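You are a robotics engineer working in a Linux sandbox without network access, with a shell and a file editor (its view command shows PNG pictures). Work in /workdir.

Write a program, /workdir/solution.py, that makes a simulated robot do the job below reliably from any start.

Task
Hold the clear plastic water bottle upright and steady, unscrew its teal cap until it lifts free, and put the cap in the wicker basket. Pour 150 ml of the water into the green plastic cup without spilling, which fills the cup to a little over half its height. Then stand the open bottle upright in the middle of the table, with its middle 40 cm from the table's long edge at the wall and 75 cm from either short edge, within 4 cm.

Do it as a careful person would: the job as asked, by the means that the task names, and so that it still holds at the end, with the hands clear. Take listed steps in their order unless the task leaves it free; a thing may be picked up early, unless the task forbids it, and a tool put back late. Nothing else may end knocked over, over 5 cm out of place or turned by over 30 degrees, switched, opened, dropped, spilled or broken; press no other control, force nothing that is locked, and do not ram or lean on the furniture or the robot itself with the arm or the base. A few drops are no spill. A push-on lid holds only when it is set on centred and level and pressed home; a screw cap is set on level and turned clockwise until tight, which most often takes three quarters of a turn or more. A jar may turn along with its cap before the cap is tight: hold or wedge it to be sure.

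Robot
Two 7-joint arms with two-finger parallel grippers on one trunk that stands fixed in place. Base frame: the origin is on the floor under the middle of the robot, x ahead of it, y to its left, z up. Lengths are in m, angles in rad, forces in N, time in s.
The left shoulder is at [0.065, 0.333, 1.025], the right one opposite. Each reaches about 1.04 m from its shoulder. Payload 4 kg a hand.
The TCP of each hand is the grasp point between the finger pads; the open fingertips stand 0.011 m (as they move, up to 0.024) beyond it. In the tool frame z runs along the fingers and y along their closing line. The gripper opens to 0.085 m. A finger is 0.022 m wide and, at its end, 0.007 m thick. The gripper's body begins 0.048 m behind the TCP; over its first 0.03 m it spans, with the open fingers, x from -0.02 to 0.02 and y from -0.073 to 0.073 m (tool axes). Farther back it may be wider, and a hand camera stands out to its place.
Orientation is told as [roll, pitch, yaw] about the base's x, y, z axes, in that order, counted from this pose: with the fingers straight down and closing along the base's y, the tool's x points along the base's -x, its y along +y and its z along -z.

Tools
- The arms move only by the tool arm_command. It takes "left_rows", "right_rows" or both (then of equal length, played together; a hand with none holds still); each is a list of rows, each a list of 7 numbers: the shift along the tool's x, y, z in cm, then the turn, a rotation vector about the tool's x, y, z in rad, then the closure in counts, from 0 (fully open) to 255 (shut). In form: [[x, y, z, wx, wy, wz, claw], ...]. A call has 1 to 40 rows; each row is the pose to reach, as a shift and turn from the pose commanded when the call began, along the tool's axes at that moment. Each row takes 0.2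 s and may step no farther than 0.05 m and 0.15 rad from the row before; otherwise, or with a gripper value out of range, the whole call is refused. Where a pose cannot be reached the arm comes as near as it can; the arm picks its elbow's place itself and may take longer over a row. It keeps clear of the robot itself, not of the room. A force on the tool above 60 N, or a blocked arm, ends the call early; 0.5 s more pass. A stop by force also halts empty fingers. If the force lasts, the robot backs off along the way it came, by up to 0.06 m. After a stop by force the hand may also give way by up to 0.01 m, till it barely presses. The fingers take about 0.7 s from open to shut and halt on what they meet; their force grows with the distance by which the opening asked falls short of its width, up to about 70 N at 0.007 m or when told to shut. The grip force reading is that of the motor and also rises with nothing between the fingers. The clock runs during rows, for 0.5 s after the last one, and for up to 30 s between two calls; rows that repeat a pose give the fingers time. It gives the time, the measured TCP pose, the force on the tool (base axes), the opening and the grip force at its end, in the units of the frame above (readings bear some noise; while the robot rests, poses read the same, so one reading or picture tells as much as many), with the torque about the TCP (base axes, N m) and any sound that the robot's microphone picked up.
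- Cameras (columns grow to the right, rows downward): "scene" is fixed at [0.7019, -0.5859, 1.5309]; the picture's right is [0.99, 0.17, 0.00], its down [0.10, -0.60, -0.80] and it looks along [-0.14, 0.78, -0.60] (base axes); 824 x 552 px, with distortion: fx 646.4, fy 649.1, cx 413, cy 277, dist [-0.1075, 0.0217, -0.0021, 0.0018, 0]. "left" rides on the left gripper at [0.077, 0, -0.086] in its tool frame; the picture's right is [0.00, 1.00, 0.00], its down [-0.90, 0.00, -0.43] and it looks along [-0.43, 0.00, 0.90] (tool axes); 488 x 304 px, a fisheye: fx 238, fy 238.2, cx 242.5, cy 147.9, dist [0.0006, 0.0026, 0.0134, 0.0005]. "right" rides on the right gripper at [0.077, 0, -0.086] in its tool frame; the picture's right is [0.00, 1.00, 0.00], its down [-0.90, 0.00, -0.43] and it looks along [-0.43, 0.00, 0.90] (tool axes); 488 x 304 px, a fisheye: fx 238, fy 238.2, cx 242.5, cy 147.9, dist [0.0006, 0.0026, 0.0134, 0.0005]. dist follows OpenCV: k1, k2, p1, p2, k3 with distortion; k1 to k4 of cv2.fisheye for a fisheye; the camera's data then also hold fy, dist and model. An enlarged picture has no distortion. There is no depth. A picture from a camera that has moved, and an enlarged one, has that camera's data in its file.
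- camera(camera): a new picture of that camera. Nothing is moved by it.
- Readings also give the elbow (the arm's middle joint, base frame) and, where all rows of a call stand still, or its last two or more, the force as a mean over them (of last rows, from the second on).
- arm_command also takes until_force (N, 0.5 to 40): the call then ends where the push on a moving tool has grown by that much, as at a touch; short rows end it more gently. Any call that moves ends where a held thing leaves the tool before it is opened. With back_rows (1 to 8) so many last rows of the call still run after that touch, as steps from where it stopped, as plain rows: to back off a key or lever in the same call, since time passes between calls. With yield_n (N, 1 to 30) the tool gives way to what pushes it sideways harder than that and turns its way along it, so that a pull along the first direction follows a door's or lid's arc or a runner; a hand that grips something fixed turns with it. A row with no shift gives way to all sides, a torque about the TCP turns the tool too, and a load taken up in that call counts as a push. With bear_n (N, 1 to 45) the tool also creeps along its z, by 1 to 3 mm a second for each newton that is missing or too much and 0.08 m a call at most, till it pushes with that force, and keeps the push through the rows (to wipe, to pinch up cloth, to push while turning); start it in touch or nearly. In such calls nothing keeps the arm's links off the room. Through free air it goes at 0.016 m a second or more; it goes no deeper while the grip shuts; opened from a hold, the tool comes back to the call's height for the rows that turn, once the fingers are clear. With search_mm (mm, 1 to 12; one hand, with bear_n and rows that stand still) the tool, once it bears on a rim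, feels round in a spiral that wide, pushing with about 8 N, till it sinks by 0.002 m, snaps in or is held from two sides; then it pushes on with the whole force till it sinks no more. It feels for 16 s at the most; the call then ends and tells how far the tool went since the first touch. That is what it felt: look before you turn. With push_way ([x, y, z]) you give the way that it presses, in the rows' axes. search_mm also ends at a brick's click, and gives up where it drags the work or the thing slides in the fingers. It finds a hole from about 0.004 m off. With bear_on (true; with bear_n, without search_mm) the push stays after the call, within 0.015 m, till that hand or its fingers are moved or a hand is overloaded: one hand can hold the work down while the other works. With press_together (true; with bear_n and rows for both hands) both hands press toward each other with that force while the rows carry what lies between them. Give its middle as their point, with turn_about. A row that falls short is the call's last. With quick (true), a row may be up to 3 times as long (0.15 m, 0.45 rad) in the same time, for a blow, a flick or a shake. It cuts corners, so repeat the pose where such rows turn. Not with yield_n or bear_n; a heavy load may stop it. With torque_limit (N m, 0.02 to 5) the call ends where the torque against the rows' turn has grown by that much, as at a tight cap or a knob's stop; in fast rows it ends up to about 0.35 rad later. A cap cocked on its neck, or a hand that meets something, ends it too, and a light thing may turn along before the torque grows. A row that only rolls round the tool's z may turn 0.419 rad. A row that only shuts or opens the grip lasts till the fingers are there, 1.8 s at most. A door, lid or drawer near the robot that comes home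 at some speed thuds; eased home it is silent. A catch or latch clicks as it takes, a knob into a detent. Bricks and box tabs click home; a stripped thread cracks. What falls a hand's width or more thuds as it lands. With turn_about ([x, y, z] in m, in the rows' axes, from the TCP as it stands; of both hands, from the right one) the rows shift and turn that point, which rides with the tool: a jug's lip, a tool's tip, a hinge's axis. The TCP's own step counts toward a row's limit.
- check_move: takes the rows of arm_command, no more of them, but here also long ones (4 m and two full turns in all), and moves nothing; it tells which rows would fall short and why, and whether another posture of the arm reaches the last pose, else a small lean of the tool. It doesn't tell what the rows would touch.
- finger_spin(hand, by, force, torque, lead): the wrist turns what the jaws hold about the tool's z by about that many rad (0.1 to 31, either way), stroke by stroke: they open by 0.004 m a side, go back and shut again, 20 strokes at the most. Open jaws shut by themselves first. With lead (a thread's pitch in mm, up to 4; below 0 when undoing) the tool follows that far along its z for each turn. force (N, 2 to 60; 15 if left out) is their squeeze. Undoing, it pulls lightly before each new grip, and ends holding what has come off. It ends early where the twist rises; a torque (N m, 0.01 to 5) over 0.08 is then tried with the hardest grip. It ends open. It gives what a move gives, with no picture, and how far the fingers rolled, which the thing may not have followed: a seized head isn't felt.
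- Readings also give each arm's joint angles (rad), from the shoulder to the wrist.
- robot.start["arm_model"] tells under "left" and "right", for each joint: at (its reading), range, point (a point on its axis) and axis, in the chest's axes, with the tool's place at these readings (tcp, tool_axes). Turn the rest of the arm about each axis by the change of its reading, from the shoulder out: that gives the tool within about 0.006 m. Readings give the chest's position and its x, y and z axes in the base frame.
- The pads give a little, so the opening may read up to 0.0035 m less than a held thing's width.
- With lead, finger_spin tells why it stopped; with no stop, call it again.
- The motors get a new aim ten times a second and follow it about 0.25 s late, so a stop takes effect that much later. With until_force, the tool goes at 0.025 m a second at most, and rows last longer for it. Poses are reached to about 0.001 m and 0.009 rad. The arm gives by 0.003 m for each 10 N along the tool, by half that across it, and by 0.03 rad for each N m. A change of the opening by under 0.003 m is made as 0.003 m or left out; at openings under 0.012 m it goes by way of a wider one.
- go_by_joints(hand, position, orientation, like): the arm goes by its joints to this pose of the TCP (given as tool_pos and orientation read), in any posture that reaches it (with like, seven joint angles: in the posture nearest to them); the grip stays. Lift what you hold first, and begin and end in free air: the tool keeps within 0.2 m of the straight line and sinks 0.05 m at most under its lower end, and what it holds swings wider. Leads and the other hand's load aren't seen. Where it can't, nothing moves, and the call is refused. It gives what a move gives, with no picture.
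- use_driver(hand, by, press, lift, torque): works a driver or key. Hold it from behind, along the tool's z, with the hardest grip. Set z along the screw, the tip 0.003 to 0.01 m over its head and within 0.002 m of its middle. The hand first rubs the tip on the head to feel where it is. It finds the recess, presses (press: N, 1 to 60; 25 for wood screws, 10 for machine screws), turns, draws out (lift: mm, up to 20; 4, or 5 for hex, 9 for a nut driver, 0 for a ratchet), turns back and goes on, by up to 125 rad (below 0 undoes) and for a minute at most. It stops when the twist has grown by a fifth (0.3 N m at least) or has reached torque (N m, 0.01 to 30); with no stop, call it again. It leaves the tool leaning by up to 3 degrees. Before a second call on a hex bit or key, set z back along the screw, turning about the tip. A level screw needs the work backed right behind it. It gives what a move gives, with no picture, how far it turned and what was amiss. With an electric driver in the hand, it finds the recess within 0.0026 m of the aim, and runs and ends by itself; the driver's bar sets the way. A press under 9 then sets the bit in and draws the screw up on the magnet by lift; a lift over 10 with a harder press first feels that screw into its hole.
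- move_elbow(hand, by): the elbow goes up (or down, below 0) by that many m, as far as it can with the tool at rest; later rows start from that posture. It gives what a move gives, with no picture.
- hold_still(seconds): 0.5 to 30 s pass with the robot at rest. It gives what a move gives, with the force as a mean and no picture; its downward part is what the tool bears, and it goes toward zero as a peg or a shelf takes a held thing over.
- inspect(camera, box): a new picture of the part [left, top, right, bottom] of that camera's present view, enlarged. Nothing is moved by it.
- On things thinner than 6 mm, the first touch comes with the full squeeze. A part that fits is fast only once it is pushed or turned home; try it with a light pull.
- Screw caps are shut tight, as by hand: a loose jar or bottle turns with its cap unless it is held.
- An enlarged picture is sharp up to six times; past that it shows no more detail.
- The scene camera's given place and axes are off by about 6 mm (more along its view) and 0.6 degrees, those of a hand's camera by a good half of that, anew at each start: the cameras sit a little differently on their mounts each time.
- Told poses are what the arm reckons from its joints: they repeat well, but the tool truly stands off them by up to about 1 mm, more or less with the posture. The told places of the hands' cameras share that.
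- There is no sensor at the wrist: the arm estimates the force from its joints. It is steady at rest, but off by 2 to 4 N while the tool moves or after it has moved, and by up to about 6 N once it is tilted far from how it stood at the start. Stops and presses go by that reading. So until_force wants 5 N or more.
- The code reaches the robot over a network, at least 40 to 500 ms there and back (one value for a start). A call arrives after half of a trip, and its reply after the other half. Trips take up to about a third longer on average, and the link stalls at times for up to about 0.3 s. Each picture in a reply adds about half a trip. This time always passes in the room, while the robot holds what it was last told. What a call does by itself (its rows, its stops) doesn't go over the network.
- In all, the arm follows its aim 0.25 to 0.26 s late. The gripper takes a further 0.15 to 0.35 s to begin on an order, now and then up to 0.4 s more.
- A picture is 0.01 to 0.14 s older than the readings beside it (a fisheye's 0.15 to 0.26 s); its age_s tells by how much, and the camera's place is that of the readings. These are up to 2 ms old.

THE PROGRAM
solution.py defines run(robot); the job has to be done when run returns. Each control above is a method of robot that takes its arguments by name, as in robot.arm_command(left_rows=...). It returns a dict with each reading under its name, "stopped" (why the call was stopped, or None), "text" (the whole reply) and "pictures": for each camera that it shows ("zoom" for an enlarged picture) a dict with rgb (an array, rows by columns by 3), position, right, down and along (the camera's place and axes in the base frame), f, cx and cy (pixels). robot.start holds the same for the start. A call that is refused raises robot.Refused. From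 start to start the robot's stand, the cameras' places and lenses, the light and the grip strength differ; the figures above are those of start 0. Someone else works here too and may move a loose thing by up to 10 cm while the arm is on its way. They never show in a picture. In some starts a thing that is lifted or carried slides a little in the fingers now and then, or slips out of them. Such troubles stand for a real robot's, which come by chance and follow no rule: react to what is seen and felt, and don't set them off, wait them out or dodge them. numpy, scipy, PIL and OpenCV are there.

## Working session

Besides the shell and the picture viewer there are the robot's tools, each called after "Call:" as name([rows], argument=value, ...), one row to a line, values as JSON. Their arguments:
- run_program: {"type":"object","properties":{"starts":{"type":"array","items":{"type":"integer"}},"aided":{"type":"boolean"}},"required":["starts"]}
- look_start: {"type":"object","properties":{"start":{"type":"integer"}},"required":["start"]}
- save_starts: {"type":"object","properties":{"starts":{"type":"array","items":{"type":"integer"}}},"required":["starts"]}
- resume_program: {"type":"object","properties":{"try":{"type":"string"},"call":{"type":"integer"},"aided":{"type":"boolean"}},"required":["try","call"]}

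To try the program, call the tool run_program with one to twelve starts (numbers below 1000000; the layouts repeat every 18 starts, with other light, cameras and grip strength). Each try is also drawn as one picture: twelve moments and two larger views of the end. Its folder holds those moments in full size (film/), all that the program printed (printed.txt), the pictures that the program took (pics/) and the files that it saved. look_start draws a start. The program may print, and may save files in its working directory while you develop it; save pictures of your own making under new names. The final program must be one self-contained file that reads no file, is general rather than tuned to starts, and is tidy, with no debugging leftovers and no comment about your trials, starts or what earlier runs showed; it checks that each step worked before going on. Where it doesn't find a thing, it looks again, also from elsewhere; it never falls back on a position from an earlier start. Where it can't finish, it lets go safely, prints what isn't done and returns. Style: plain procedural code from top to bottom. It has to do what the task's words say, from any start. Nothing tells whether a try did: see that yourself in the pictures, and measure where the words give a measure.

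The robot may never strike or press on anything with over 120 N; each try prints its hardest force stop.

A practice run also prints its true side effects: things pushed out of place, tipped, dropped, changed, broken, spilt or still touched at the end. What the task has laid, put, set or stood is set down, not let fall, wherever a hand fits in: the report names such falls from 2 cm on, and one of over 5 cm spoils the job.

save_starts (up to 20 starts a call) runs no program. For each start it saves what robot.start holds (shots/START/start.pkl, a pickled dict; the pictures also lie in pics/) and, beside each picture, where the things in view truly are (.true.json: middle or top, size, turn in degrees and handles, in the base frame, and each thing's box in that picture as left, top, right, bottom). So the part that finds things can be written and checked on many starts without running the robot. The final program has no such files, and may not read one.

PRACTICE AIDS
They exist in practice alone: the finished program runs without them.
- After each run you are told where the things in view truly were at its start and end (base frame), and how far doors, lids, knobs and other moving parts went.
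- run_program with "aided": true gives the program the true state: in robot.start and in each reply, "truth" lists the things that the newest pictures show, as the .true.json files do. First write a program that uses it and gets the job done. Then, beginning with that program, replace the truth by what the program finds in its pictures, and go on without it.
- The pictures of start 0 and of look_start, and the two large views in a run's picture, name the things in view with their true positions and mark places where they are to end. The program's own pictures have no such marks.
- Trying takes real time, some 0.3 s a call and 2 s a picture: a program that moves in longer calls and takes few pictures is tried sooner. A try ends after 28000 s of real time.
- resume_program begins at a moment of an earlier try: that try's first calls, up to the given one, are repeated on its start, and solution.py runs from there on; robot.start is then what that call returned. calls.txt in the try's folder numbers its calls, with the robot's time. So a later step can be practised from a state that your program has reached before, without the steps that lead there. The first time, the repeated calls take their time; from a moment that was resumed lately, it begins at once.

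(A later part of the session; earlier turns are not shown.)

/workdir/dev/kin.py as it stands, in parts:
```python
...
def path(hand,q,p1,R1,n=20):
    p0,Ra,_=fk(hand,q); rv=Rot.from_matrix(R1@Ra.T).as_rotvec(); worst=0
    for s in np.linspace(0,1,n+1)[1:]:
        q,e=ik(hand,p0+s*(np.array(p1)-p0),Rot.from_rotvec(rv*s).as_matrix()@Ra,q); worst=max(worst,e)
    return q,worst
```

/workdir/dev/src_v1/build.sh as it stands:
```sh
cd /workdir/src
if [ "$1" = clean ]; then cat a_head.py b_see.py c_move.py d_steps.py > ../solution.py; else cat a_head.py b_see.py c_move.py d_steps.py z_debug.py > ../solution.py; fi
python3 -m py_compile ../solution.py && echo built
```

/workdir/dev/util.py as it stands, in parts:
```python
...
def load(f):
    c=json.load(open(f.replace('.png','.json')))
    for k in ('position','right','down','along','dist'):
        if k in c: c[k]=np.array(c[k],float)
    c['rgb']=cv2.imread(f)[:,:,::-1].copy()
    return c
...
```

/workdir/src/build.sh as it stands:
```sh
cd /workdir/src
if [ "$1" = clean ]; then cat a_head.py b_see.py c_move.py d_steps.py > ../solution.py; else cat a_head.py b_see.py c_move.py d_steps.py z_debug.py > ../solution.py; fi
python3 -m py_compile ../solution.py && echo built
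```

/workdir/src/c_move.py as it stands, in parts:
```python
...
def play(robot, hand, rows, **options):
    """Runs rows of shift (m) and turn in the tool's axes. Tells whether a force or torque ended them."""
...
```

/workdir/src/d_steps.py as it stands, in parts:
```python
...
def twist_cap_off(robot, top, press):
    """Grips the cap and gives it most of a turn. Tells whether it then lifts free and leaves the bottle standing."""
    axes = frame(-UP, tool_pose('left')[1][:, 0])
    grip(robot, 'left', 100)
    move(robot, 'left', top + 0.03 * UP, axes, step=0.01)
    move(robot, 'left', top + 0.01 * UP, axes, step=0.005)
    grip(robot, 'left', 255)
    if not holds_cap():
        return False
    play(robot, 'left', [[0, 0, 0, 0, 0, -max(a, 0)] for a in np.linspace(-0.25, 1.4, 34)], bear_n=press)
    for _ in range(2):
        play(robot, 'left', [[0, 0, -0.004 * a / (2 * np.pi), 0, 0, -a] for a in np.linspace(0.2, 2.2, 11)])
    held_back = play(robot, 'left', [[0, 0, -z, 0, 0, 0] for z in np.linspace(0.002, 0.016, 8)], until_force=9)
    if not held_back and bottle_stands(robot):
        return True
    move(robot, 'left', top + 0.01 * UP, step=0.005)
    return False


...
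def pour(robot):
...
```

View /workdir/runs/055_start30/film.png

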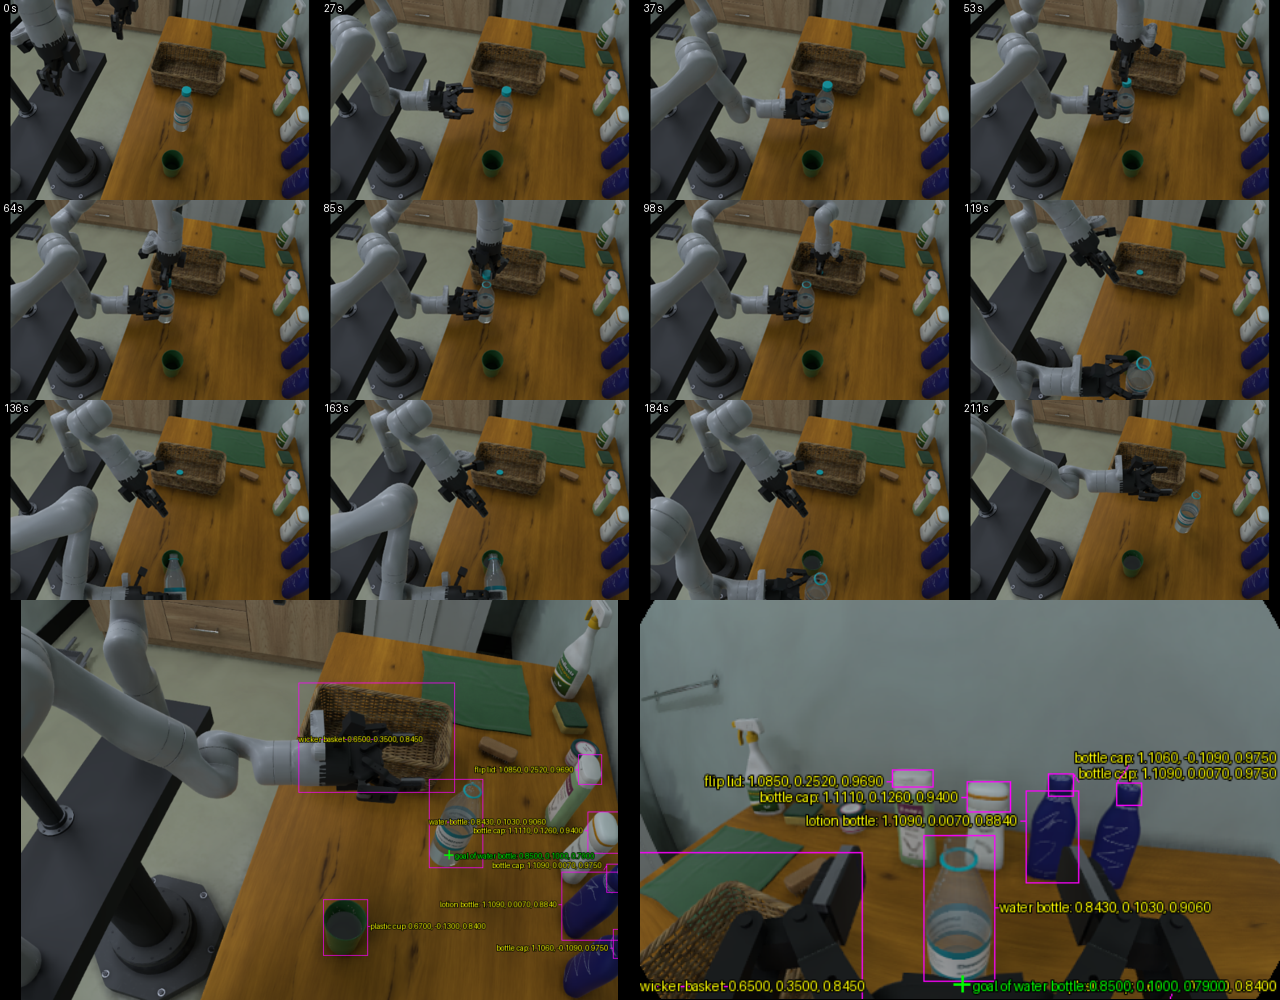

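```bash
cd /workdir; for s in 31 32 33; do grep -A8 '>> twist_cap_off' runs/055_start$s/log.txt | tail -5 | cut -c1-260;  grep -A1 '>> stow_cap' runs/055_start$s/log.txt | cut -c1-260; done
cat > dev/summ.py <<'EOF'
import sys,re,os
import numpy as np
for d in sys.argv[1:]:
    f=d+'/log.txt' if os.path.exists(d+'/log.txt') else d+'/printed.txt'
    L=open(f).read().split('\n'); print('==',d)
    grips=[]; pour=[]; other=[]; steps=[]; sc={}; rings=[]; twist=[]
    lastc=None; cur=None
    for l in L:
        m=re.match(r'\s+#(\d+) ([\d.]+) (\w+) (\w) n=(\d+) p=\[(.*?)\] c=(\d+) w=([\d.]+) g=([\d.]+) F=\[(.*?)\]',l)
        if m:
            if m[4]=='r':
                c=int(m[7])
                if c!=lastc and c>50: grips.append(f'{c}:{float(m[8])*1000:.1f}/{m[9]}')
                lastc=c
            if cur=='twist_cap_off' and m[7]=='255': twist.append(f"{m[6].split(',')[2].strip()}/{m[10].split(',')[2].strip()}")
            if 'heard' in l or ('stopped' in l and 'as much as' not in l): other.append(l[:20]+l[l.find(']',l.find('q=[')):][-110:])
        m=re.match(r'\s+#(\d+) water_in_cup -> ([\d.]+)',l)
        if m and (float(m[2])>0 or pour): pour.append(f'{float(m[2]):.0f}')
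        if l.startswith('>>'): cur=l[3:]; steps.append(l[3:].replace('_bottle','').replace('_with_cup','').replace('_in_the_middle',''))
        m=re.match(r'\s+#(\d+) (fit_\w+) -> \(array\(\[(.*?)\]\), np.float\d+\(([-\d.e]+)',l)
        if m:
            sc.setdefault(m[2][4:],[]).append(float(m[4]))
            if m[2]=='fit_ring': rings.append([float(x) for x in m[3].split(',')])
        m=re.match(r'\s+#(\d+) (find_\w+) -> None',l)
        if m: other.append(f'#{m[1]} {m[2]} None')
        if 'MOVED' in l or 'Not done' in l: other.append(l)
    s=' '.join(steps).replace('survey take approach carry set_down take sight_cap twist_cap_off stow_cap pour line_up carry pour_most top_up stand_upright stand carry set_down','(usual)')
    print(' steps',s,'| grips',' '.join(grips),'| twist',' '.join(twist)); print(' pour',' '.join(pour), '| min', {k:round(min(v),3) for k,v in sc.items()}, 'ring', rings and (np.round(1000*np.min(rings,0))[[0,2]], np.round(1000*np.max(rings,0))[[0,2]]))
    if other: print(' ',' | '.join(other))
EOF
python3 dev/summ.py runs/055_start*
```

```text
  #40 63.3 arm l n=2 p=[0.5916, 0.0911, 1.0351] c=255 w=0.0324 g=59.8 F=[-0.53, 0.65, -0.76] Mz=-0.05 q=[0.1, 0.8, -0.8, 0.9, 0.5, 1.6, 2.4] B=[0.592, 0.091, 0.906] tilt=0 yaw=-89.0 inR=[17. -0.  2.] cap=[0.592, 0.091, 1.018]  
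  #41 70.7 arm l n=34 p=[0.5913, 0.0905, 1.0357] c=255 w=0.0324 g=59.6 F=[-3.1, 2.4, 38.7] Mz=-0.15 q=[0.2, 0.7, -0.5, 0.9, 0.3, 1.6, 1.1] B=[0.592, 0.091, 0.906] tilt=0 yaw=-87.0 inR=[17. -0.  2.] cap=[0.592, 0.091, 1.019]  
  #42 73.6 arm l n=11 p=[0.5919, 0.0903, 1.0368] c=255 w=0.0324 g=60.3 F=[-3.9, 2.7, 39.1] Mz=-0.05 q=[0.4, 0.7, 0.0, 0.9, -0.0, 1.5, -0.9] B=[0.592, 0.09, 0.906] tilt=0 yaw=-88.0 inR=[17.  0.  2.] cap=[0.592, 0.09, 1.021]  
  #43 76.4 arm l n=11 p=[0.5918, 0.0902, 1.0374] c=255 w=0.0324 g=59.8 F=[-3.9, 1.9, 37.9] Mz=-0.14 q=[0.6, 0.7, 0.5, 0.9, -0.3, 1.6, -2.9] B=[0.592, 0.09, 0.906] tilt=0 yaw=-88.0 inR=[17.  0.  2.] cap=[0.593, 0.09, 1.021]  
  #44 78.6 arm l n=8 p=[0.5921, 0.0906, 1.0375] c=255 w=0.0324 g=59.7 F=[-2.5, 1.2, 17.2] Mz=-0.11 q=[0.6, 0.7, 0.5, 0.9, -0.3, 1.6, -2.9] B=[0.592, 0.091, 0.907] tilt=0 yaw=-88.0 inR=[18. -0.  2.] cap=[0.593, 0.091, 1.022]  
>> stow_cap
  #46 80.5 arm l n=5 p=[0.5922, 0.0905, 1.0712] c=255 w=0.0324 g=59.3 F=[0.9, -1.5, -3.5] Mz=0.1 q=[0.6, 0.7, 0.5, 0.8, -0.3, 1.7, -2.9] B=[0.591, 0.091, 0.907] tilt=0 yaw=-88.0 inR=[18.  0.  2.] cap=[0.593, 0.09, 1.055]  
  #40 64.9 arm l n=2 p=[0.5988, 0.1014, 1.0346] c=255 w=0.0323 g=61.4 F=[0.31, 0.38, -0.46] Mz=0.08 q=[0.1, 0.8, -0.8, 0.9, 0.5, 1.6, 2.5] B=[0.598, 0.102, 0.907] tilt=0 yaw=-89.0 inR=[18. -1.  2.] cap=[0.598, 0.102, 1.019]  
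  #41 72.3 arm l n=34 p=[0.5978, 0.1018, 1.0351] c=255 w=0.0323 g=61.8 F=[-2.8, 1.3, 39.8] Mz=-0.04 q=[0.2, 0.7, -0.5, 0.9, 0.3, 1.6, 1.2] B=[0.598, 0.101, 0.906] tilt=0 yaw=-88.0 inR=[17.  0.  2.] cap=[0.598, 0.101, 1.019]  
  #42 75.2 arm l n=11 p=[0.5981, 0.1006, 1.0362] c=255 w=0.0323 g=61.3 F=[-2.9, 1.1, 39.0] Mz=-0.01 q=[0.4, 0.7, 0.0, 0.9, -0.0, 1.5, -0.9] B=[0.599, 0.101, 0.907] tilt=0 yaw=-88.0 inR=[18.  0.  2.] cap=[0.599, 0.101, 1.021]  
  #43 78.0 arm l n=11 p=[0.5993, 0.1011, 1.0369] c=255 w=0.0323 g=61.6 F=[-2.7, -1.2, 37.4] Mz=0.03 q=[0.6, 0.7, 0.5, 0.9, -0.3, 1.6, -2.9] B=[0.598, 0.101, 0.906] tilt=0 yaw=-88.0 inR=[17.  0.  1.] cap=[0.599, 0.102, 1.021]  
  #44 80.3 arm l n=8 p=[0.5994, 0.1012, 1.037] c=255 w=0.0323 g=61.7 F=[-0.6, -1.6, 15.5] Mz=0.1 q=[0.6, 0.7, 0.5, 0.9, -0.3, 1.6, -2.9] B=[0.598, 0.101, 0.907] tilt=0 yaw=-88.0 inR=[18.  0.  1.] cap=[0.599, 0.102, 1.021]  
>> stow_cap
  #46 82.2 arm l n=5 p=[0.5991, 0.1019, 1.0712] c=255 w=0.0323 g=61.5 F=[1.4, -1.0, -1.5] Mz=0.02 q=[0.6, 0.7, 0.5, 0.8, -0.3, 1.7, -2.9] B=[0.598, 0.101, 0.906] tilt=0 yaw=-89.0 inR=[17.  0.  1.] cap=[0.599, 0.102, 1.056]  
  #40 71.0 arm l n=2 p=[0.5916, 0.0839, 1.0351] c=255 w=0.0323 g=73.9 F=[1.27, 0.84, -1.48] Mz=0.08 q=[0.2, 0.8, -0.7, 0.9, 0.5, 1.6, 2.5] B=[0.593, 0.084, 0.906] tilt=0 yaw=-90.0 inR=[17.  2.  3.] cap=[0.593, 0.084, 1.018]  
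  #41 78.6 arm l n=34 p=[0.5915, 0.0832, 1.0354] c=255 w=0.0323 g=73.7 F=[-2.2, 2.4, 39.6] Mz=-0.16 q=[0.3, 0.7, -0.4, 0.9, 0.3, 1.6, 1.2] B=[0.593, 0.084, 0.906] tilt=0 yaw=-88.0 inR=[17.  2.  3.] cap=[0.593, 0.084, 1.019]  
  #42 81.7 arm l n=11 p=[0.5924, 0.0838, 1.0369] c=255 w=0.0323 g=73.0 F=[-4.4, 1.5, 37.3] Mz=-0.02 q=[0.5, 0.7, 0.1, 0.9, -0.0, 1.5, -0.9] B=[0.593, 0.084, 0.906] tilt=0 yaw=-88.0 inR=[17.  2.  3.] cap=[0.593, 0.084, 1.021]  
  #43 84.7 arm l n=11 p=[0.5918, 0.084, 1.0374] c=255 w=0.0323 g=73.4 F=[-2.7, 3.2, 40.3] Mz=-0.04 q=[0.7, 0.7, 0.6, 0.9, -0.3, 1.6, -2.9] B=[0.593, 0.084, 0.906] tilt=0 yaw=-88.0 inR=[17.  2.  3.] cap=[0.593, 0.084, 1.021]  
  #44 87.1 arm l n=8 p=[0.5921, 0.0838, 1.0375] c=255 w=0.0323 g=74.0 F=[-0.7, 1.3, 18.2] Mz=0.02 q=[0.7, 0.7, 0.6, 0.9, -0.3, 1.6, -2.9] B=[0.593, 0.084, 0.906] tilt=0 yaw=-88.0 inR=[17.  2.  3.] cap=[0.593, 0.084, 1.021]  
>> stow_cap
  #46 89.5 arm l n=5 p=[0.5921, 0.0838, 1.0718] c=255 w=0.0323 g=73.9 F=[1.0, -0.2, -0.9] Mz=0.05 q=[0.6, 0.7, 0.5, 0.8, -0.4, 1.7, -2.9] B=[0.593, 0.084, 0.907] tilt=0 yaw=-89.0 inR=[18.  3.  3.] cap=[0.593, 0.084, 1.056]  
== runs/055_start30
 steps (usual) | grips 68:63.6/8.5 64:63.6/7.4 68:63.1/7.6 64:63.1/7.4 | twist 1.0348/0.64 1.0355/39.3 1.0367/39.1 1.0374/38.6 1.0374/16.6
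 pour 24 27 44 60 76 87 103 119 132 144 154 | min {'label': 0.049, 'cap': 0.311, 'rim': 0.858, 'ring': 0.123} ring (array([117.,   1.]), array([118.,   2.]))
== runs/055_start31
 steps (usual) | grips 68:63.6/7.2 64:63.6/7.0 68:63.6/6.3 64:63.6/6.9 | twist 1.0351/-0.76 1.0357/38.7 1.0368/39.1 1.0374/37.9 1.0375/17.2
 pour 15 24 31 43 55 69 83 97 112 124 133 144 153 | min {'label': 0.048, 'cap': 0.35, 'rim': 0.867, 'ring': 0.11} ring (array([115.,   3.]), array([116.,   4.]))
== runs/055_start32
 steps (usual) | grips 68:63.7/7.1 64:63.7/6.8 68:63.7/7.4 64:63.7/6.2 | twist 1.0346/-0.46 1.0351/39.8 1.0362/39.0 1.0369/37.4 1.037/15.5
 pour 24 32 44 58 75 89 101 115 128 138 149 | min {'label': 0.054, 'cap': 0.345, 'rim': 0.858, 'ring': 0.128} ring (array([114.,   1.]), array([115.,   2.]))
== runs/055_start33
 steps (usual) | grips 68:63.4/7.7 64:63.4/7.9 68:63.4/7.1 64:63.4/7.6 | twist 1.0351/-1.48 1.0354/39.6 1.0369/37.3 1.0374/40.3 1.0375/18.2
 pour 13 24 39 54 77 92 109 129 141 153 | min {'label': 0.048, 'cap': 0.357, 'rim': 0.817, 'ring': 0.15} ring (array([115.,   1.]), array([116.,   1.]))
```

```bash
cd /workdir/src; python3 - <<'EOF'
def sub(path, old, new):
    s = open(path).read()
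    assert s.count(old) == 1, (path, old[:60], s.count(old))
    open(path, 'w').write(s.replace(old, new))
sub('d_steps.py', '''    for _ in range(2):
        play(robot, 'left', [[0, 0, -0.004 * a / (2 * np.pi), 0, 0, -a] for a in np.linspace(0.2, 2.2, 11)])
    held_back = play(robot, 'left', [[0, 0, -z, 0, 0, 0] for z in np.linspace(0.002, 0.016, 8)], until_force=9)
''', '''    play(robot, 'left', [[0, 0, 0, 0, 0, -a] for a in np.linspace(0.2, 4.4, 22)], bear_n=5)
    held_back = play(robot, 'left', [[0, 0, -z, 0, 0, 0] for z in np.linspace(0.002, 0.02, 10)], until_force=9)
''')
EOF
sh build.sh
```

```text
built
```

Call:
run_program(starts=[34,35,36,37,38,39,40,41], aided=false)

```text
start 34: the program ran to its end; ended at 209 s after 137 calls; force stops 0; side effects: none; picture: runs/056_start34/film.png
truly, at the start (base frame, m): water bottle middle [0.67, 0.07, 0.906], turned -90.0 degrees; plastic cup middle [0.67, -0.13, 0.84], turned -90.0 degrees; wooden table top [0.85, 0.1, 0.79], turned -90.0 degrees; bottle cap middle [0.67, 0.07, 1.018], turned -90.0 degrees; wicker basket middle [0.65, 0.35, 0.845], turned 0.0 degrees
truly, at the end (base frame, m): water bottle middle [0.851, 0.102, 0.906], turned -88.0 degrees; plastic cup middle [0.67, -0.13, 0.84], turned -90.0 degrees; wooden table top [0.85, 0.1, 0.79], turned -90.0 degrees; wicker basket middle [0.65, 0.35, 0.845], turned 0.0 degrees; bottle cap middle [1.109, 0.007, 0.975], turned -88.0 degrees; bottle cap middle [1.111, 0.126, 0.94], turned -87.0 degrees; flip lid middle [1.085, 0.252, 0.969], turned to -0.0 degrees (shut 0.0, open 150.0); bottle cap middle [0.62, 0.353, 0.806], turned 101.0 degrees; bottle cap middle [1.106, -0.109, 0.975], turned -102.0 degrees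; lotion bottle middle [1.109, 0.007, 0.884], turned -88.0 degrees; lotion bottle middle [1.085, 0.252, 0.877], turned -90.0 degrees; powder bottle middle [1.111, 0.126, 0.863], turned -87.0 degrees
truly, parts that move: wipes lid turns from 0 (shut) to 172 (open) degrees: 163.2 at the start, 163.2 to 163.2 on the way, 163.2 at the end; flip lid turns from 0 (shut) to 150 (open) degrees: -0 at the start, -0 to -0 on the way, -0 at the end
The cup holds about 154 ml.
END {'table': array([0.8492, 0.1028, 0.7883]), 'bottle': array([0.8534, 0.1042, 0.7883]), 'cup': array([ 0.6713, -0.1292,  0.7883])}

start 35: the program ran to its end; ended at 136 s after 78 calls; force stops 0; side effects: none; picture: runs/056_start35/film.png
truly, at the start (base frame, m): water bottle middle [0.67, 0.07, 0.906], turned -90.0 degrees; plastic cup middle [0.67, -0.13, 0.84], turned -90.0 degrees; wooden table top [0.85, 0.1, 0.79], turned -90.0 degrees; bottle cap middle [0.67, 0.07, 1.018], turned -90.0 degrees
truly, at the end (base frame, m): water bottle middle [0.593, 0.09, 0.906], turned -89.0 degrees; plastic cup middle [0.67, -0.13, 0.84], turned -90.0 degrees; wooden table top [0.85, 0.1, 0.79], turned -90.0 degrees; wicker basket middle [0.65, 0.35, 0.845], turned 0.0 degrees
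truly, parts that move: flip lid turns from 0 (shut) to 150 (open) degrees: -0 at the start, -0 to -0 on the way, -0 at the end
Trouble: the basket does not stay in place.
Not done: put the cap in the basket; pour the water; stand the bottle in the middle of the table.
END {'table': array([0.8516, 0.1108, 0.7906]), 'bottle': array([0.5918, 0.091 , 0.7906]), 'cup': array([ 0.675 , -0.1309,  0.7904])}

start 36: the program ran to its end; ended at 240 s after 131 calls; force stops 0; side effects: none; picture: runs/056_start36/film.png
truly, at the start (base frame, m): water bottle middle [0.67, 0.12, 0.906], turned -90.0 degrees; plastic cup middle [0.67, -0.08, 0.84], turned -90.0 degrees; wooden table top [0.85, 0.15, 0.79], turned -90.0 degrees; bottle cap middle [0.67, 0.12, 1.018], turned -90.0 degrees; wicker basket middle [0.65, 0.4, 0.845], turned 0.0 degrees
truly, at the end (base frame, m): water bottle middle [0.849, 0.16, 0.906], turned -88.0 degrees; plastic cup middle [0.67, -0.08, 0.84], turned -90.0 degrees; wooden table top [0.85, 0.15, 0.79], turned -90.0 degrees; wicker basket middle [0.65, 0.4, 0.845], turned 0.0 degrees; bottle cap middle [1.109, 0.057, 0.975], turned -88.0 degrees; bottle cap middle [0.618, 0.398, 0.806], turned 91.0 degrees; bottle cap middle [1.111, 0.176, 0.94], turned -87.0 degrees; flip lid middle [1.085, 0.302, 0.969], turned to -0.0 degrees (shut 0.0, open 150.0); bottle cap middle [1.106, -0.059, 0.975], turned -102.0 degrees; lotion bottle middle [1.085, 0.302, 0.877], turned -90.0 degrees; lotion bottle middle [1.109, 0.057, 0.884], turned -88.0 degrees
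truly, parts that move: wipes lid turns from 0 (shut) to 172 (open) degrees: 163.2 at the start, 163.2 to 163.2 on the way, 163.2 at the end; flip lid turns from 0 (shut) to 150 (open) degrees: -0 at the start, -0 to -0 on the way, -0 at the end
The cup holds about 154 ml.
END {'table': array([0.848 , 0.159 , 0.7895]), 'bottle': array([0.8475, 0.1606, 0.7895]), 'cup': array([ 0.6701, -0.0796,  0.7895])}

start 37: the program ran to its end; ended at 240 s after 131 calls; force stops 0; side effects: none; picture: runs/056_start37/film.png
truly, at the start (base frame, m): water bottle middle [0.62, 0.07, 0.906], turned -90.0 degrees; plastic cup middle [0.62, -0.13, 0.84], turned -90.0 degrees; wooden table top [0.8, 0.1, 0.79], turned -90.0 degrees; bottle cap middle [0.62, 0.07, 1.018], turned -90.0 degrees; wicker basket middle [0.6, 0.35, 0.845], turned 0.0 degrees
truly, at the end (base frame, m): water bottle middle [0.794, 0.108, 0.906], turned -87.0 degrees; plastic cup middle [0.62, -0.13, 0.84], turned -90.0 degrees; wooden table top [0.8, 0.1, 0.79], turned -90.0 degrees; wicker basket middle [0.6, 0.35, 0.845], turned 0.0 degrees; bottle cap middle [1.059, 0.007, 0.975], turned -88.0 degrees; bottle cap middle [0.566, 0.346, 0.806], turned 92.0 degrees; bottle cap middle [1.061, 0.126, 0.94], turned -87.0 degrees; flip lid middle [1.035, 0.252, 0.969], turned to -0.0 degrees (shut 0.0, open 150.0); bottle cap middle [1.056, -0.109, 0.975], turned -102.0 degrees; lotion bottle middle [1.059, 0.007, 0.884], turned -88.0 degrees; lotion bottle middle [1.035, 0.252, 0.877], turned -90.0 degrees
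truly, parts that move: wipes lid turns from 0 (shut) to 172 (open) degrees: 163.2 at the start, 163.2 to 163.2 on the way, 163.2 at the end; flip lid turns from 0 (shut) to 150 (open) degrees: -0 at the start, -0 to -0 on the way, -0 at the end
The cup holds about 154 ml.
END {'table': array([0.7944, 0.1067, 0.7886]), 'bottle': array([0.7934, 0.107 , 0.7886]), 'cup': array([ 0.6187, -0.1299,  0.7886])}

start 38: the program ran to its end; ended at 212 s after 135 calls; force stops 0; side effects: none; picture: runs/056_start38/film.png
truly, at the start (base frame, m): water bottle middle [0.67, 0.07, 0.906], turned -90.0 degrees; plastic cup middle [0.67, -0.13, 0.84], turned -90.0 degrees; wooden table top [0.85, 0.1, 0.79], turned -90.0 degrees; bottle cap middle [0.67, 0.07, 1.018], turned -90.0 degrees; wicker basket middle [0.65, 0.35, 0.845], turned 0.0 degrees
truly, at the end (base frame, m): water bottle middle [0.849, 0.103, 0.906], turned -88.0 degrees; plastic cup middle [0.67, -0.13, 0.84], turned -90.0 degrees; wooden table top [0.85, 0.1, 0.79], turned -90.0 degrees; wicker basket middle [0.65, 0.35, 0.845], turned 0.0 degrees; bottle cap middle [1.109, 0.007, 0.975], turned -88.0 degrees; bottle cap middle [0.617, 0.352, 0.806], turned 91.0 degrees; bottle cap middle [1.111, 0.126, 0.94], turned -87.0 degrees; flip lid middle [1.085, 0.252, 0.969], turned to -0.0 degrees (shut 0.0, open 150.0); bottle cap middle [1.106, -0.109, 0.975], turned -102.0 degrees; lotion bottle middle [1.109, 0.007, 0.884], turned -88.0 degrees; lotion bottle middle [1.085, 0.252, 0.877], turned -90.0 degrees
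truly, parts that move: wipes lid turns from 0 (shut) to 172 (open) degrees: 163.2 at the start, 163.2 to 163.2 on the way, 163.2 at the end; flip lid turns from 0 (shut) to 150 (open) degrees: -0 at the start, -0 to -0 on the way, -0 at the end
The cup holds about 150 ml.
END {'table': array([0.8465, 0.1025, 0.7883]), 'bottle': array([0.8484, 0.1042, 0.7883]), 'cup': array([ 0.6703, -0.13  ,  0.7883])}

start 39: the program ran to its end; ended at 190 s after 137 calls; force stops 0; side effects: none; picture: runs/056_start39/film.png
truly, at the start (base frame, m): water bottle middle [0.67, 0.12, 0.906], turned -90.0 degrees; plastic cup middle [0.67, -0.08, 0.84], turned -90.0 degrees; wooden table top [0.85, 0.15, 0.79], turned -90.0 degrees; bottle cap middle [0.67, 0.12, 1.018], turned -90.0 degrees
truly, at the end (base frame, m): water bottle middle [0.852, 0.144, 0.906], turned -89.0 degrees; plastic cup middle [0.67, -0.08, 0.84], turned -90.0 degrees; wooden table top [0.85, 0.15, 0.79], turned -90.0 degrees; bottle cap middle [1.109, 0.057, 0.975], turned -88.0 degrees; wicker basket middle [0.65, 0.4, 0.845], turned 0.0 degrees; bottle cap middle [1.111, 0.176, 0.94], turned -87.0 degrees; flip lid middle [1.085, 0.302, 0.969], turned to -0.0 degrees (shut 0.0, open 150.0); bottle cap middle [0.618, 0.403, 0.806], turned 102.0 degrees; bottle cap middle [1.106, -0.059, 0.975], turned -102.0 degrees; lotion bottle middle [1.109, 0.057, 0.884], turned -88.0 degrees; lotion bottle middle [1.085, 0.302, 0.877], turned -90.0 degrees
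truly, parts that move: wipes lid turns from 0 (shut) to 172 (open) degrees: 163.2 at the start, 163.2 to 163.2 on the way, 163.2 at the end; flip lid turns from 0 (shut) to 150 (open) degrees: -0 at the start, -0 to -0 on the way, -0 at the end
The cup holds about 149 ml.
END {'table': array([0.8503, 0.1437, 0.789 ]), 'bottle': array([0.8507, 0.1461, 0.789 ]), 'cup': array([ 0.6691, -0.08  ,  0.789 ])}

start 40: the program ran to its end; ended at 238 s after 131 calls; force stops 0; side effects: none; picture: runs/056_start40/film.png
truly, at the start (base frame, m): water bottle middle [0.62, 0.07, 0.906], turned -90.0 degrees; plastic cup middle [0.62, -0.13, 0.84], turned -90.0 degrees; wooden table top [0.8, 0.1, 0.79], turned -90.0 degrees; bottle cap middle [0.62, 0.07, 1.018], turned -90.0 degrees; wicker basket middle [0.6, 0.35, 0.845], turned 0.0 degrees
truly, at the end (base frame, m): water bottle middle [0.795, 0.095, 0.906], turned -89.0 degrees; plastic cup middle [0.62, -0.13, 0.84], turned -90.0 degrees; wooden table top [0.8, 0.1, 0.79], turned -90.0 degrees; wicker basket middle [0.6, 0.35, 0.845], turned 0.0 degrees; bottle cap middle [1.059, 0.007, 0.975], turned -88.0 degrees; bottle cap middle [0.564, 0.347, 0.806], turned 101.0 degrees; bottle cap middle [1.061, 0.126, 0.94], turned -87.0 degrees; flip lid middle [1.035, 0.252, 0.969], turned to -0.0 degrees (shut 0.0, open 150.0); bottle cap middle [1.056, -0.109, 0.975], turned -102.0 degrees; lotion bottle middle [1.059, 0.007, 0.884], turned -88.0 degrees
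truly, parts that move: wipes lid turns from 0 (shut) to 172 (open) degrees: 163.2 at the start, 163.2 to 163.2 on the way, 163.2 at the end; flip lid turns from 0 (shut) to 150 (open) degrees: -0 at the start, -0 to -0 on the way, -0 at the end
The cup holds about 160 ml.
END {'table': array([0.795 , 0.0953, 0.7889]), 'bottle': array([0.7935, 0.097 , 0.7889]), 'cup': array([ 0.6192, -0.1315,  0.7889])}

start 41: the program ran to its end; ended at 213 s after 154 calls; force stops 0; side effects: none; picture: runs/056_start41/film.png
truly, at the start (base frame, m): water bottle middle [0.67, 0.07, 0.906], turned -90.0 degrees; plastic cup middle [0.67, -0.13, 0.84], turned -90.0 degrees; wooden table top [0.85, 0.1, 0.79], turned -90.0 degrees; bottle cap middle [0.67, 0.07, 1.018], turned -90.0 degrees
truly, at the end (base frame, m): water bottle middle [0.846, 0.105, 0.906], turned -87.0 degrees; plastic cup middle [0.67, -0.13, 0.84], turned -90.0 degrees; wooden table top [0.85, 0.1, 0.79], turned -90.0 degrees; wicker basket middle [0.65, 0.35, 0.845], turned 0.0 degrees; bottle cap middle [1.109, 0.007, 0.975], turned -88.0 degrees; bottle cap middle [1.111, 0.126, 0.94], turned -87.0 degrees; flip lid middle [1.085, 0.252, 0.969], turned to -0.0 degrees (shut 0.0, open 150.0); bottle cap middle [1.106, -0.109, 0.975], turned -102.0 degrees; lotion bottle middle [1.109, 0.007, 0.884], turned -88.0 degrees; lotion bottle middle [1.085, 0.252, 0.877], turned -90.0 degrees
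truly, parts that move: flip lid turns from 0 (shut) to 150 (open) degrees: -0 at the start, -0 to -0 on the way, -0 at the end; wipes lid turns from 0 (shut) to 172 (open) degrees: 163.2 at the start, 163.2 to 163.2 on the way, 163.2 at the end
The cup holds about 154 ml.
END {'table': array([0.8462, 0.1049, 0.7883]), 'bottle': array([0.8437, 0.1051, 0.7883]), 'cup': array([ 0.6691, -0.1314,  0.7883])}
```

```bash
cd /workdir; python3 dev/summ.py runs/056_start*; grep -n 'find_basket' runs/056_start35/log.txt; sed -n '/>> stow_cap/,$p' runs/056_start35/log.txt | cut -c1-200; ls runs/056_start35/pics | head -50
```

```text
== runs/056_start34
 steps (usual) | grips 68:63.6/6.5 64:63.6/6.5 68:63.6/6.2 64:63.6/6.4 | twist 1.0347/1.29 1.0353/38.9 1.0343/1.8 1.0525/-1.5
 pour 18 23 27 43 59 72 86 99 114 126 136 145 154 | min {'label': 0.052, 'cap': 0.351, 'rim': 0.867, 'ring': 0.114} ring (array([116.,   1.]), array([118.,   2.]))
== runs/056_start35
 steps survey take approach carry set_down take sight_cap twist_cap_off stow_cap stand_upright | grips 68:63.6/7.4 64:63.6/7.1 68:63.6/6.5 64:63.6/6.5 | twist 1.0375/-0.1 1.0379/40.6 1.0399/5.4 1.0561/-0.7
 pour  | min {'label': 0.052, 'cap': 0.335} ring []
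== runs/056_start36
 steps (usual) | grips 68:63.6/6.9 64:63.6/7.1 68:63.6/6.4 64:63.6/6.2 | twist 1.035/-0.91 1.0355/39.7 1.0382/4.3 1.0539/-0.4
 pour 8 28 39 51 74 92 114 132 144 154 | min {'label': 0.048, 'cap': 0.372, 'rim': 0.867, 'ring': 0.156} ring (array([115.,   1.]), array([117.,   2.]))
== runs/056_start37
 steps (usual) | grips 68:63.6/6.8 64:63.6/7.8 68:63.6/7.1 64:63.6/6.2 | twist 1.0352/-0.61 1.0358/39.5 1.0384/4.0 1.0542/0.2
 pour 8 24 39 56 74 95 113 132 143 154 | min {'label': 0.041, 'cap': 0.367, 'rim': 0.708, 'ring': 0.138} ring (array([120.,  -0.]), array([123.,   1.]))
== runs/056_start38
 steps (usual) | grips 68:63.6/7.7 64:63.6/7.3 68:63.6/7.0 64:63.6/7.3 | twist 1.0352/0.6 1.0359/40.4 1.0387/3.5 1.0547/-1.8
 pour 10 23 31 42 58 73 88 105 118 130 139 150 | min {'label': 0.048, 'cap': 0.307, 'rim': 0.867, 'ring': 0.129} ring (array([117.,   3.]), array([118.,   4.]))
== runs/056_start39
 steps (usual) | grips 68:63.6/7.1 64:63.6/7.1 68:63.6/6.9 64:63.6/6.4 | twist 1.0356/-0.29 1.0365/39.0 1.039/4.7 1.0547/0.0
 pour 14 25 28 36 42 60 81 90 101 112 123 130 140 149 | min {'label': 0.046, 'cap': 0.305, 'rim': 0.85, 'ring': 0.097} ring (array([113.,   2.]), array([116.,   3.]))
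== runs/056_start40
 steps (usual) | grips 68:63.5/7.0 64:63.5/7.0 68:63.5/6.3 64:63.5/6.4 | twist 1.0346/-0.14 1.0355/40.9 1.0368/5.1 1.0527/-0.3
 pour 10 30 42 61 77 95 115 132 146 160 | min {'label': 0.055, 'cap': 0.27, 'rim': 0.875, 'ring': 0.125} ring (array([116.,   1.]), array([116.,   2.]))
== runs/056_start41
 steps (usual) | grips 68:63.1/7.4 64:63.1/7.1 68:63.1/7.5 64:63.1/7.1 | twist 1.0345/1.69 1.0349/39.3 1.0375/4.8 1.0548/-0.9
 pour 12 32 35 47 56 71 84 96 108 118 132 141 154 | min {'label': 0.052, 'cap': 0.356, 'rim': 0.858, 'ring': 0.134} ring (array([115.,  -2.]), array([117.,  -1.]))
9:  #4 find_basket -> [0.6516 0.3508 0.7904 0.    ] cpu=0.19
17:  #9 find_basket -> [0.6516 0.3508 0.7904 0.    ] cpu=0.19
22:  #12 find_basket -> [0.6516 0.3508 0.7904 0.    ] cpu=0.18
64:  #49 find_basket -> [0.6616 0.3508 0.7906 0.    ] cpu=0.18
66:  #51 find_basket -> [0.7216 0.3508 0.7906 0.    ] cpu=0.18
69:  #54 find_basket -> [0.7216 0.3508 0.7906 0.    ] cpu=0.18
71:  #56 find_basket -> [0.6616 0.3508 0.7906 0.    ] cpu=0.18
74:  #59 find_basket -> [0.6816 0.3508 0.7906 0.    ] cpu=0.18
76:  #61 find_basket -> [0.7316 0.3508 0.7906 0.    ] cpu=0.17
79:  #64 find_basket -> [0.7016 0.3508 0.7906 0.    ] cpu=0.18
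>> stow_cap
  #45 78.2 arm l n=4 p=[0.5926, 0.0899, 1.0864] c=255 w=0.0319 g=59.0 F=[1.0, 0.0, -0.1] Mz=0.12 q=[0.6, 0.7, 0.5, 0.7, -0.3, 1.8, -2.9]  
  #46 79.8 arm l n=5 p=[0.5919, 0.0903, 1.0873] c=255 w=0.0319 g=58.6 F=[0.1, -0.1, 0.2] Mz=0.05 q=[0.3, 0.7, -0.5, 0.7, 0.3, 1.8, -1.9]  
  #47 81.8 arm l n=5 p=[0.5922, 0.0902, 1.0865] c=255 w=0.0319 g=58.7 F=[0.6, -0.1, 0.4] Mz=0.02 q=[0.2, 0.8, -0.8, 0.7, 0.5, 1.8, -0.6]  
  #48 84.3 arm l n=10 p=[0.6116, 0.3508, 1.0795] c=255 w=0.0319 g=58.9 F=[-0.4, -0.2, -0.8] Mz=0.08 q=[-0.4, 0.7, -0.8, 0.9, 0.5, 1.7, -0.2]  
  #49 find_basket -> [0.6616 0.3508 0.7906 0.    ] cpu=0.18
  #50 86.2 arm l n=5 p=[0.6215, 0.3504, 0.9603] c=255 w=0.0319 g=58.8 F=[1.7, 0.0, 1.2] Mz=0.15 q=[-0.4, 0.8, -0.8, 1.2, 0.5, 1.4, -0.3]  
  #51 find_basket -> [0.7216 0.3508 0.7906 0.    ] cpu=0.18
  #52 88.0 arm l n=5 p=[0.6219, 0.3501, 1.0808] c=255 w=0.0319 g=58.4 F=[-0.1, -0.5, -0.4] Mz=0.14 q=[-0.3, 0.7, -0.8, 0.8, 0.5, 1.7, -0.2]  
  #53 89.1 arm l n=3 p=[0.6812, 0.3508, 1.0804] c=255 w=0.0319 g=58.7 F=[0.1, -0.8, 0.7] Mz=0.16 q=[-0.2, 0.9, -0.7, 0.4, 0.6, 1.9, -0.1]  
  #54 find_basket -> [0.7216 0.3508 0.7906 0.    ] cpu=0.18
  #55 91.0 arm l n=5 p=[0.6816, 0.3516, 0.9604] c=255 w=0.0319 g=58.6 F=[0.0, 0.1, 0.4] Mz=0.06 q=[-0.3, 0.9, -0.8, 0.8, 0.6, 1.5, -0.2]  
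  #56 find_basket -> [0.6616 0.3508 0.7906 0.    ] cpu=0.18
  #57 92.8 arm l n=5 p=[0.6813, 0.3508, 1.081] c=255 w=0.0319 g=58.5 F=[-0.2, 0.3, 0.0] Mz=0.14 q=[-0.2, 0.9, -0.7, 0.4, 0.6, 1.9, -0.1]  
  #58 93.9 arm l n=3 p=[0.6212, 0.3508, 1.0807] c=255 w=0.0319 g=58.9 F=[-0.6, -0.2, -0.3] Mz=0.1 q=[-0.3, 0.7, -0.8, 0.8, 0.5, 1.7, -0.2]  
  #59 find_basket -> [0.6816 0.3508 0.7906 0.    ] cpu=0.18
  #60 95.7 arm l n=5 p=[0.6424, 0.3517, 0.9598] c=255 w=0.0319 g=58.5 F=[-0.4, -0.4, 1.0] Mz=0.28 q=[-0.4, 0.8, -0.8, 1.1, 0.6, 1.4, -0.3]  
  #61 find_basket -> [0.7316 0.3508 0.7906 0.    ] cpu=0.17
  #62 97.5 arm l n=5 p=[0.6425, 0.3509, 1.0815] c=255 w=0.0315 g=58.9 F=[0.6, -0.9, 0.5] Mz=0.02 q=[-0.3, 0.8, -0.7, 0.7, 0.5, 1.8, -0.2]  
  #63 98.6 arm l n=2 p=[0.6913, 0.3513, 1.0809] c=255 w=0.0315 g=58.2 F=[-0.2, -0.2, 0.2] Mz=0.26 q=[-0.1, 1.0, -0.7, 0.2, 0.6, 2.0, -0.0]  
  #64 find_basket -> [0.7016 0.3508 0.7906 0.    ] cpu=0.18
  #65 107.4 arm l n=40 p=[0.6919, 0.3514, 0.9607] c=255 w=0.0315 g=58.9 F=[-0.6, -0.9, 1.3] Mz=0.19 q=[-0.3, 1.0, -0.7, 0.8, 0.6, 1.6, -0.2]  
  #66 116.0 arm l n=40 p=[0.6916, 0.3507, 0.8424] c=255 w=0.0315 g=58.8 F=[-0.1, 0.1, 0.4] Mz=0.18 q=[-0.3, 1.0, -0.7, 1.0, 0.6, 1.3, -0.3]  
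  #67 118.5 arm l n=14 p=[0.6917, 0.3513, 0.8213] c=255 w=0.0315 g=58.4 F=[-0.1, 0.8, 2.4] Mz=0.15 q=[-0.3, 1.1, -0.7, 1.0, 0.6, 1.2, -0.3]  stopped in row 10 (left hand): the force on the tool change
  #68 119.9 arm l n=2 p=[0.6918, 0.3513, 0.8213] c=110 w=0.0483 g=0.1 F=[0.13, 0.59, 1.78] Mz=0.13 q=[-0.3, 1.1, -0.7, 1.0, 0.6, 1.2, -0.3]  
  #69 121.8 arm l n=6 p=[0.6911, 0.3508, 0.9707] c=110 w=0.0483 g=0.0 F=[0.6, 0.5, 0.5] Mz=0.14 q=[-0.3, 0.9, -0.7, 0.8, 0.6, 1.6, -0.2]  
  #70 123.3 arm l n=2 p=[0.6911, 0.3508, 0.9707] c=0 w=0.0853 g=0.0 F=[0.57, 0.53, 0.55] Mz=0.13 q=[-0.3, 0.9, -0.7, 0.8, 0.6, 1.6, -0.2]  
  #71 124.3 arm l n=2 p=[0.6911, 0.3509, 0.9706] c=0 w=0.0853 g=0.0 F=[0.57, 0.54, 0.54] Mz=0.13 q=[-0.3, 0.9, -0.7, 0.8, 0.6, 1.6, -0.2]  
  #72 125.9 arm l n=5 p=[0.6915, 0.3522, 1.0907] c=0 w=0.0853 g=0.1 F=[0.5, -0.8, -0.3] Mz=0.07 q=[-0.1, 1.0, -0.7, 0.1, 0.6, 2.0, -0.0]  
  #73 128.6 arm l n=11 p=[0.449, 0.3292, 1.2107] c=0 w=0.0853 g=0.1 F=[0.3, 1.7, 0.1] Mz=0.1 q=[-0.6, 0.3, -0.9, 1.1, 0.3, 1.9, -0.2]  
>> stand_upright
  #74 fit_label -> (array([0.5918, 0.091 , 0.7897]), np.float32(0.05168407)) cpu=0.03
  #75 130.1 arm r n=2 p=[0.5904, 0.0904, 0.8911] c=0 w=0.0853 g=0.1 F=[0.19, 3.17, -2.4] Mz=0.14 q=[0.9, 1.1, -0.1, 1.9, -0.7, -1.6, 0.1]  
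  #76 132.4 arm r n=9 p=[0.475, 0.0584, 0.891] c=0 w=0.0853 g=0.0 F=[0.8, 2.9, -2.6] Mz=0.21 q=[1.1, 1.2, -0.1, 2.2, -0.9, -1.8, -0.1]  
  #77 133.4 arm r n=2 p=[0.4752, 0.0586, 0.8912] c=0 w=0.0853 g=0.0 F=[0.79, 2.94, -2.64] Mz=0.2 q=[1.1, 1.2, -0.1, 2.2, -0.9, -1.8, -0.1]  
  #78 135.5 arm r n=8 p=[0.475, 0.0583, 1.0901] c=0 w=0.0853 g=0.0 F=[-0.1, 4.2, -4.3] Mz=0.1 q=[1.1, 0.6, -0.2, 2.2, -1.0, -1.4, 0.3]  
000_left.json
000_left.png
000_right.json
000_right.png
000_scene.json
000_scene.png
001_left.json
001_left.png
002_right.json
002_right.png
005_left.json
005_left.png
011_left.json
011_left.png
012_right.json
012_right.png
015_left.json
015_left.png
016_right.json
016_right.png
019_right.json
019_right.png
028_right.json
028_right.png
030_right.json
030_right.png
037_left.json
037_left.png
038_zoom.json
038_zoom.png
042_left.json
042_left.png
043_zoom.json
043_zoom.png
054_right.json
054_right.png
060_left.json
060_left.png
063_left.json
063_left.png
066_left.json
066_left.png
068_left.json
068_left.png
072_left.json
072_left.png
074_left.json
074_left.png
078_left.json
078_left.png
```

View /workdir/runs/056_start35/film.png

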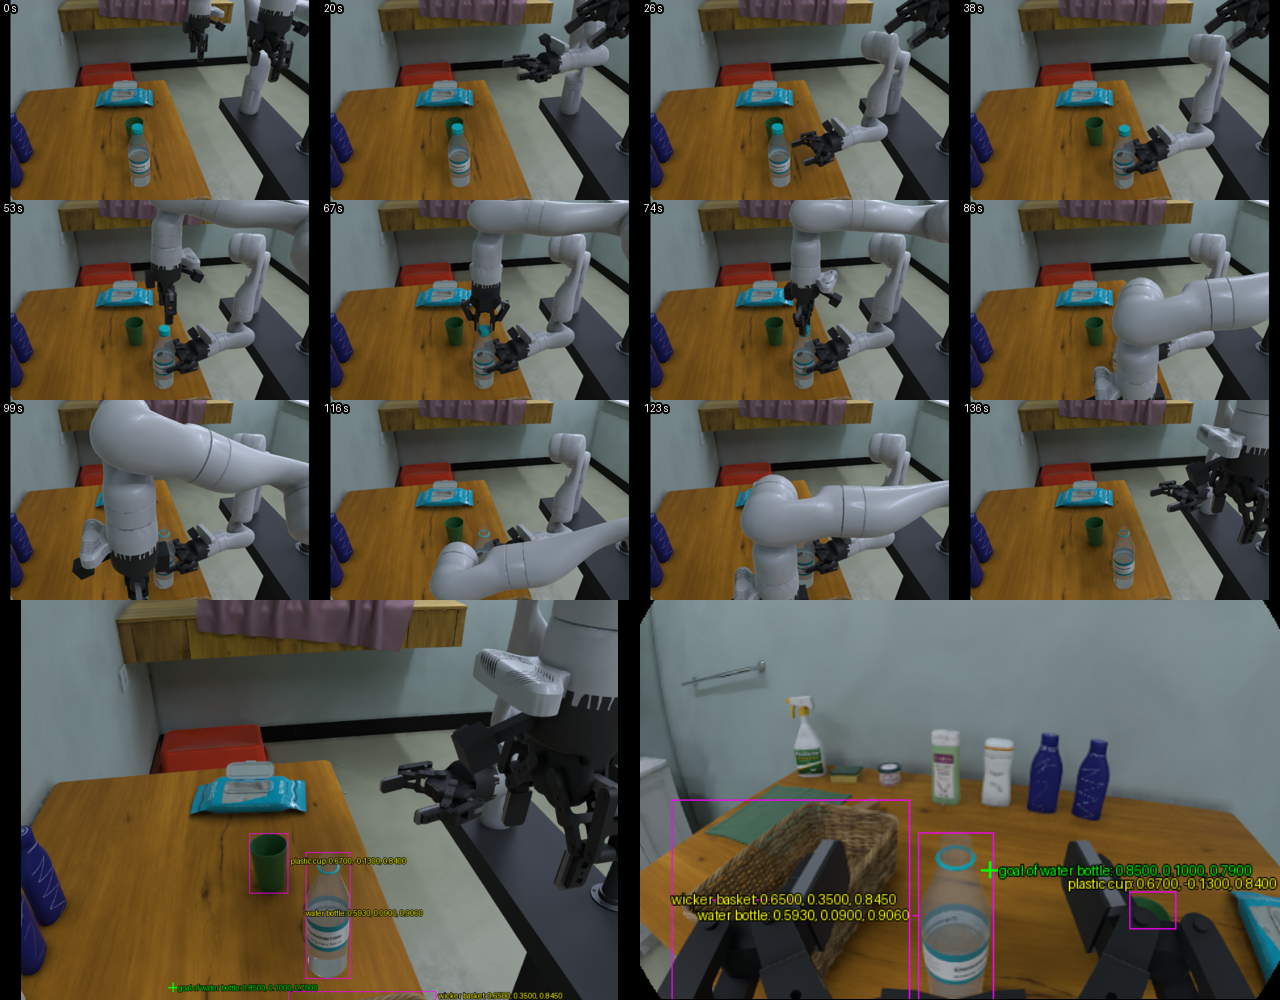

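```bash
cd /workdir; cat > dev/tb.py <<'EOF'
import sys, glob, pickle, importlib.util
import numpy as np, cv2
src = ''.join(open(f'/workdir/src/{n}.py').read() for n in ('a_head', 'b_see', 'c_move', 'd_steps'))
S = {}; exec(src, S)
out = []
for f in sys.argv[2:]:
    d = pickle.load(open(f, 'rb')); pic = d['args'][0]
    S['state'].update(d['state'], reading=d['reading'])
    w = S['colour'](pic, 'wicker'); fg = S['colour'](pic, 'finger')
    m = np.dstack([w, fg, S['colour'](pic, 'wood')]) * 255
    out.append(np.hstack([pic['rgb'], m.astype(np.uint8)]))
    print(f, S['find_basket'](*d['args']))
cv2.imwrite(sys.argv[1], np.vstack(out)[..., ::-1])
EOF
python3 dev/tb.py /tmp/b.png runs/056_start35/d_0{49,51,56}_find_basket.pkl runs/056_start34/d_052_find_basket.pkl || ls runs/056_start34/*basket*
```

```text
runs/056_start35/d_049_find_basket.pkl [0.66164558 0.35081536 0.79061683 0.        ]
runs/056_start35/d_051_find_basket.pkl [0.72164558 0.35081536 0.79061683 0.        ]
runs/056_start35/d_056_find_basket.pkl [0.66164558 0.35081536 0.79061683 0.        ]
runs/056_start34/d_004_find_basket.pkl
runs/056_start34/d_009_find_basket.pkl
runs/056_start34/d_012_find_basket.pkl
runs/056_start34/d_049_find_basket.pkl
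runs/056_start34/d_051_find_basket.pklTraceback (most recent call last):
  File "/workdir/dev/tb.py", line 7, in <module>
    d = pickle.load(open(f, 'rb')); pic = d['args'][0]
                    ~~~~^^^^^^^^^
FileNotFoundError: [Errno 2] No such file or directory: 'runs/056_start34/d_052_find_basket.pkl'
```

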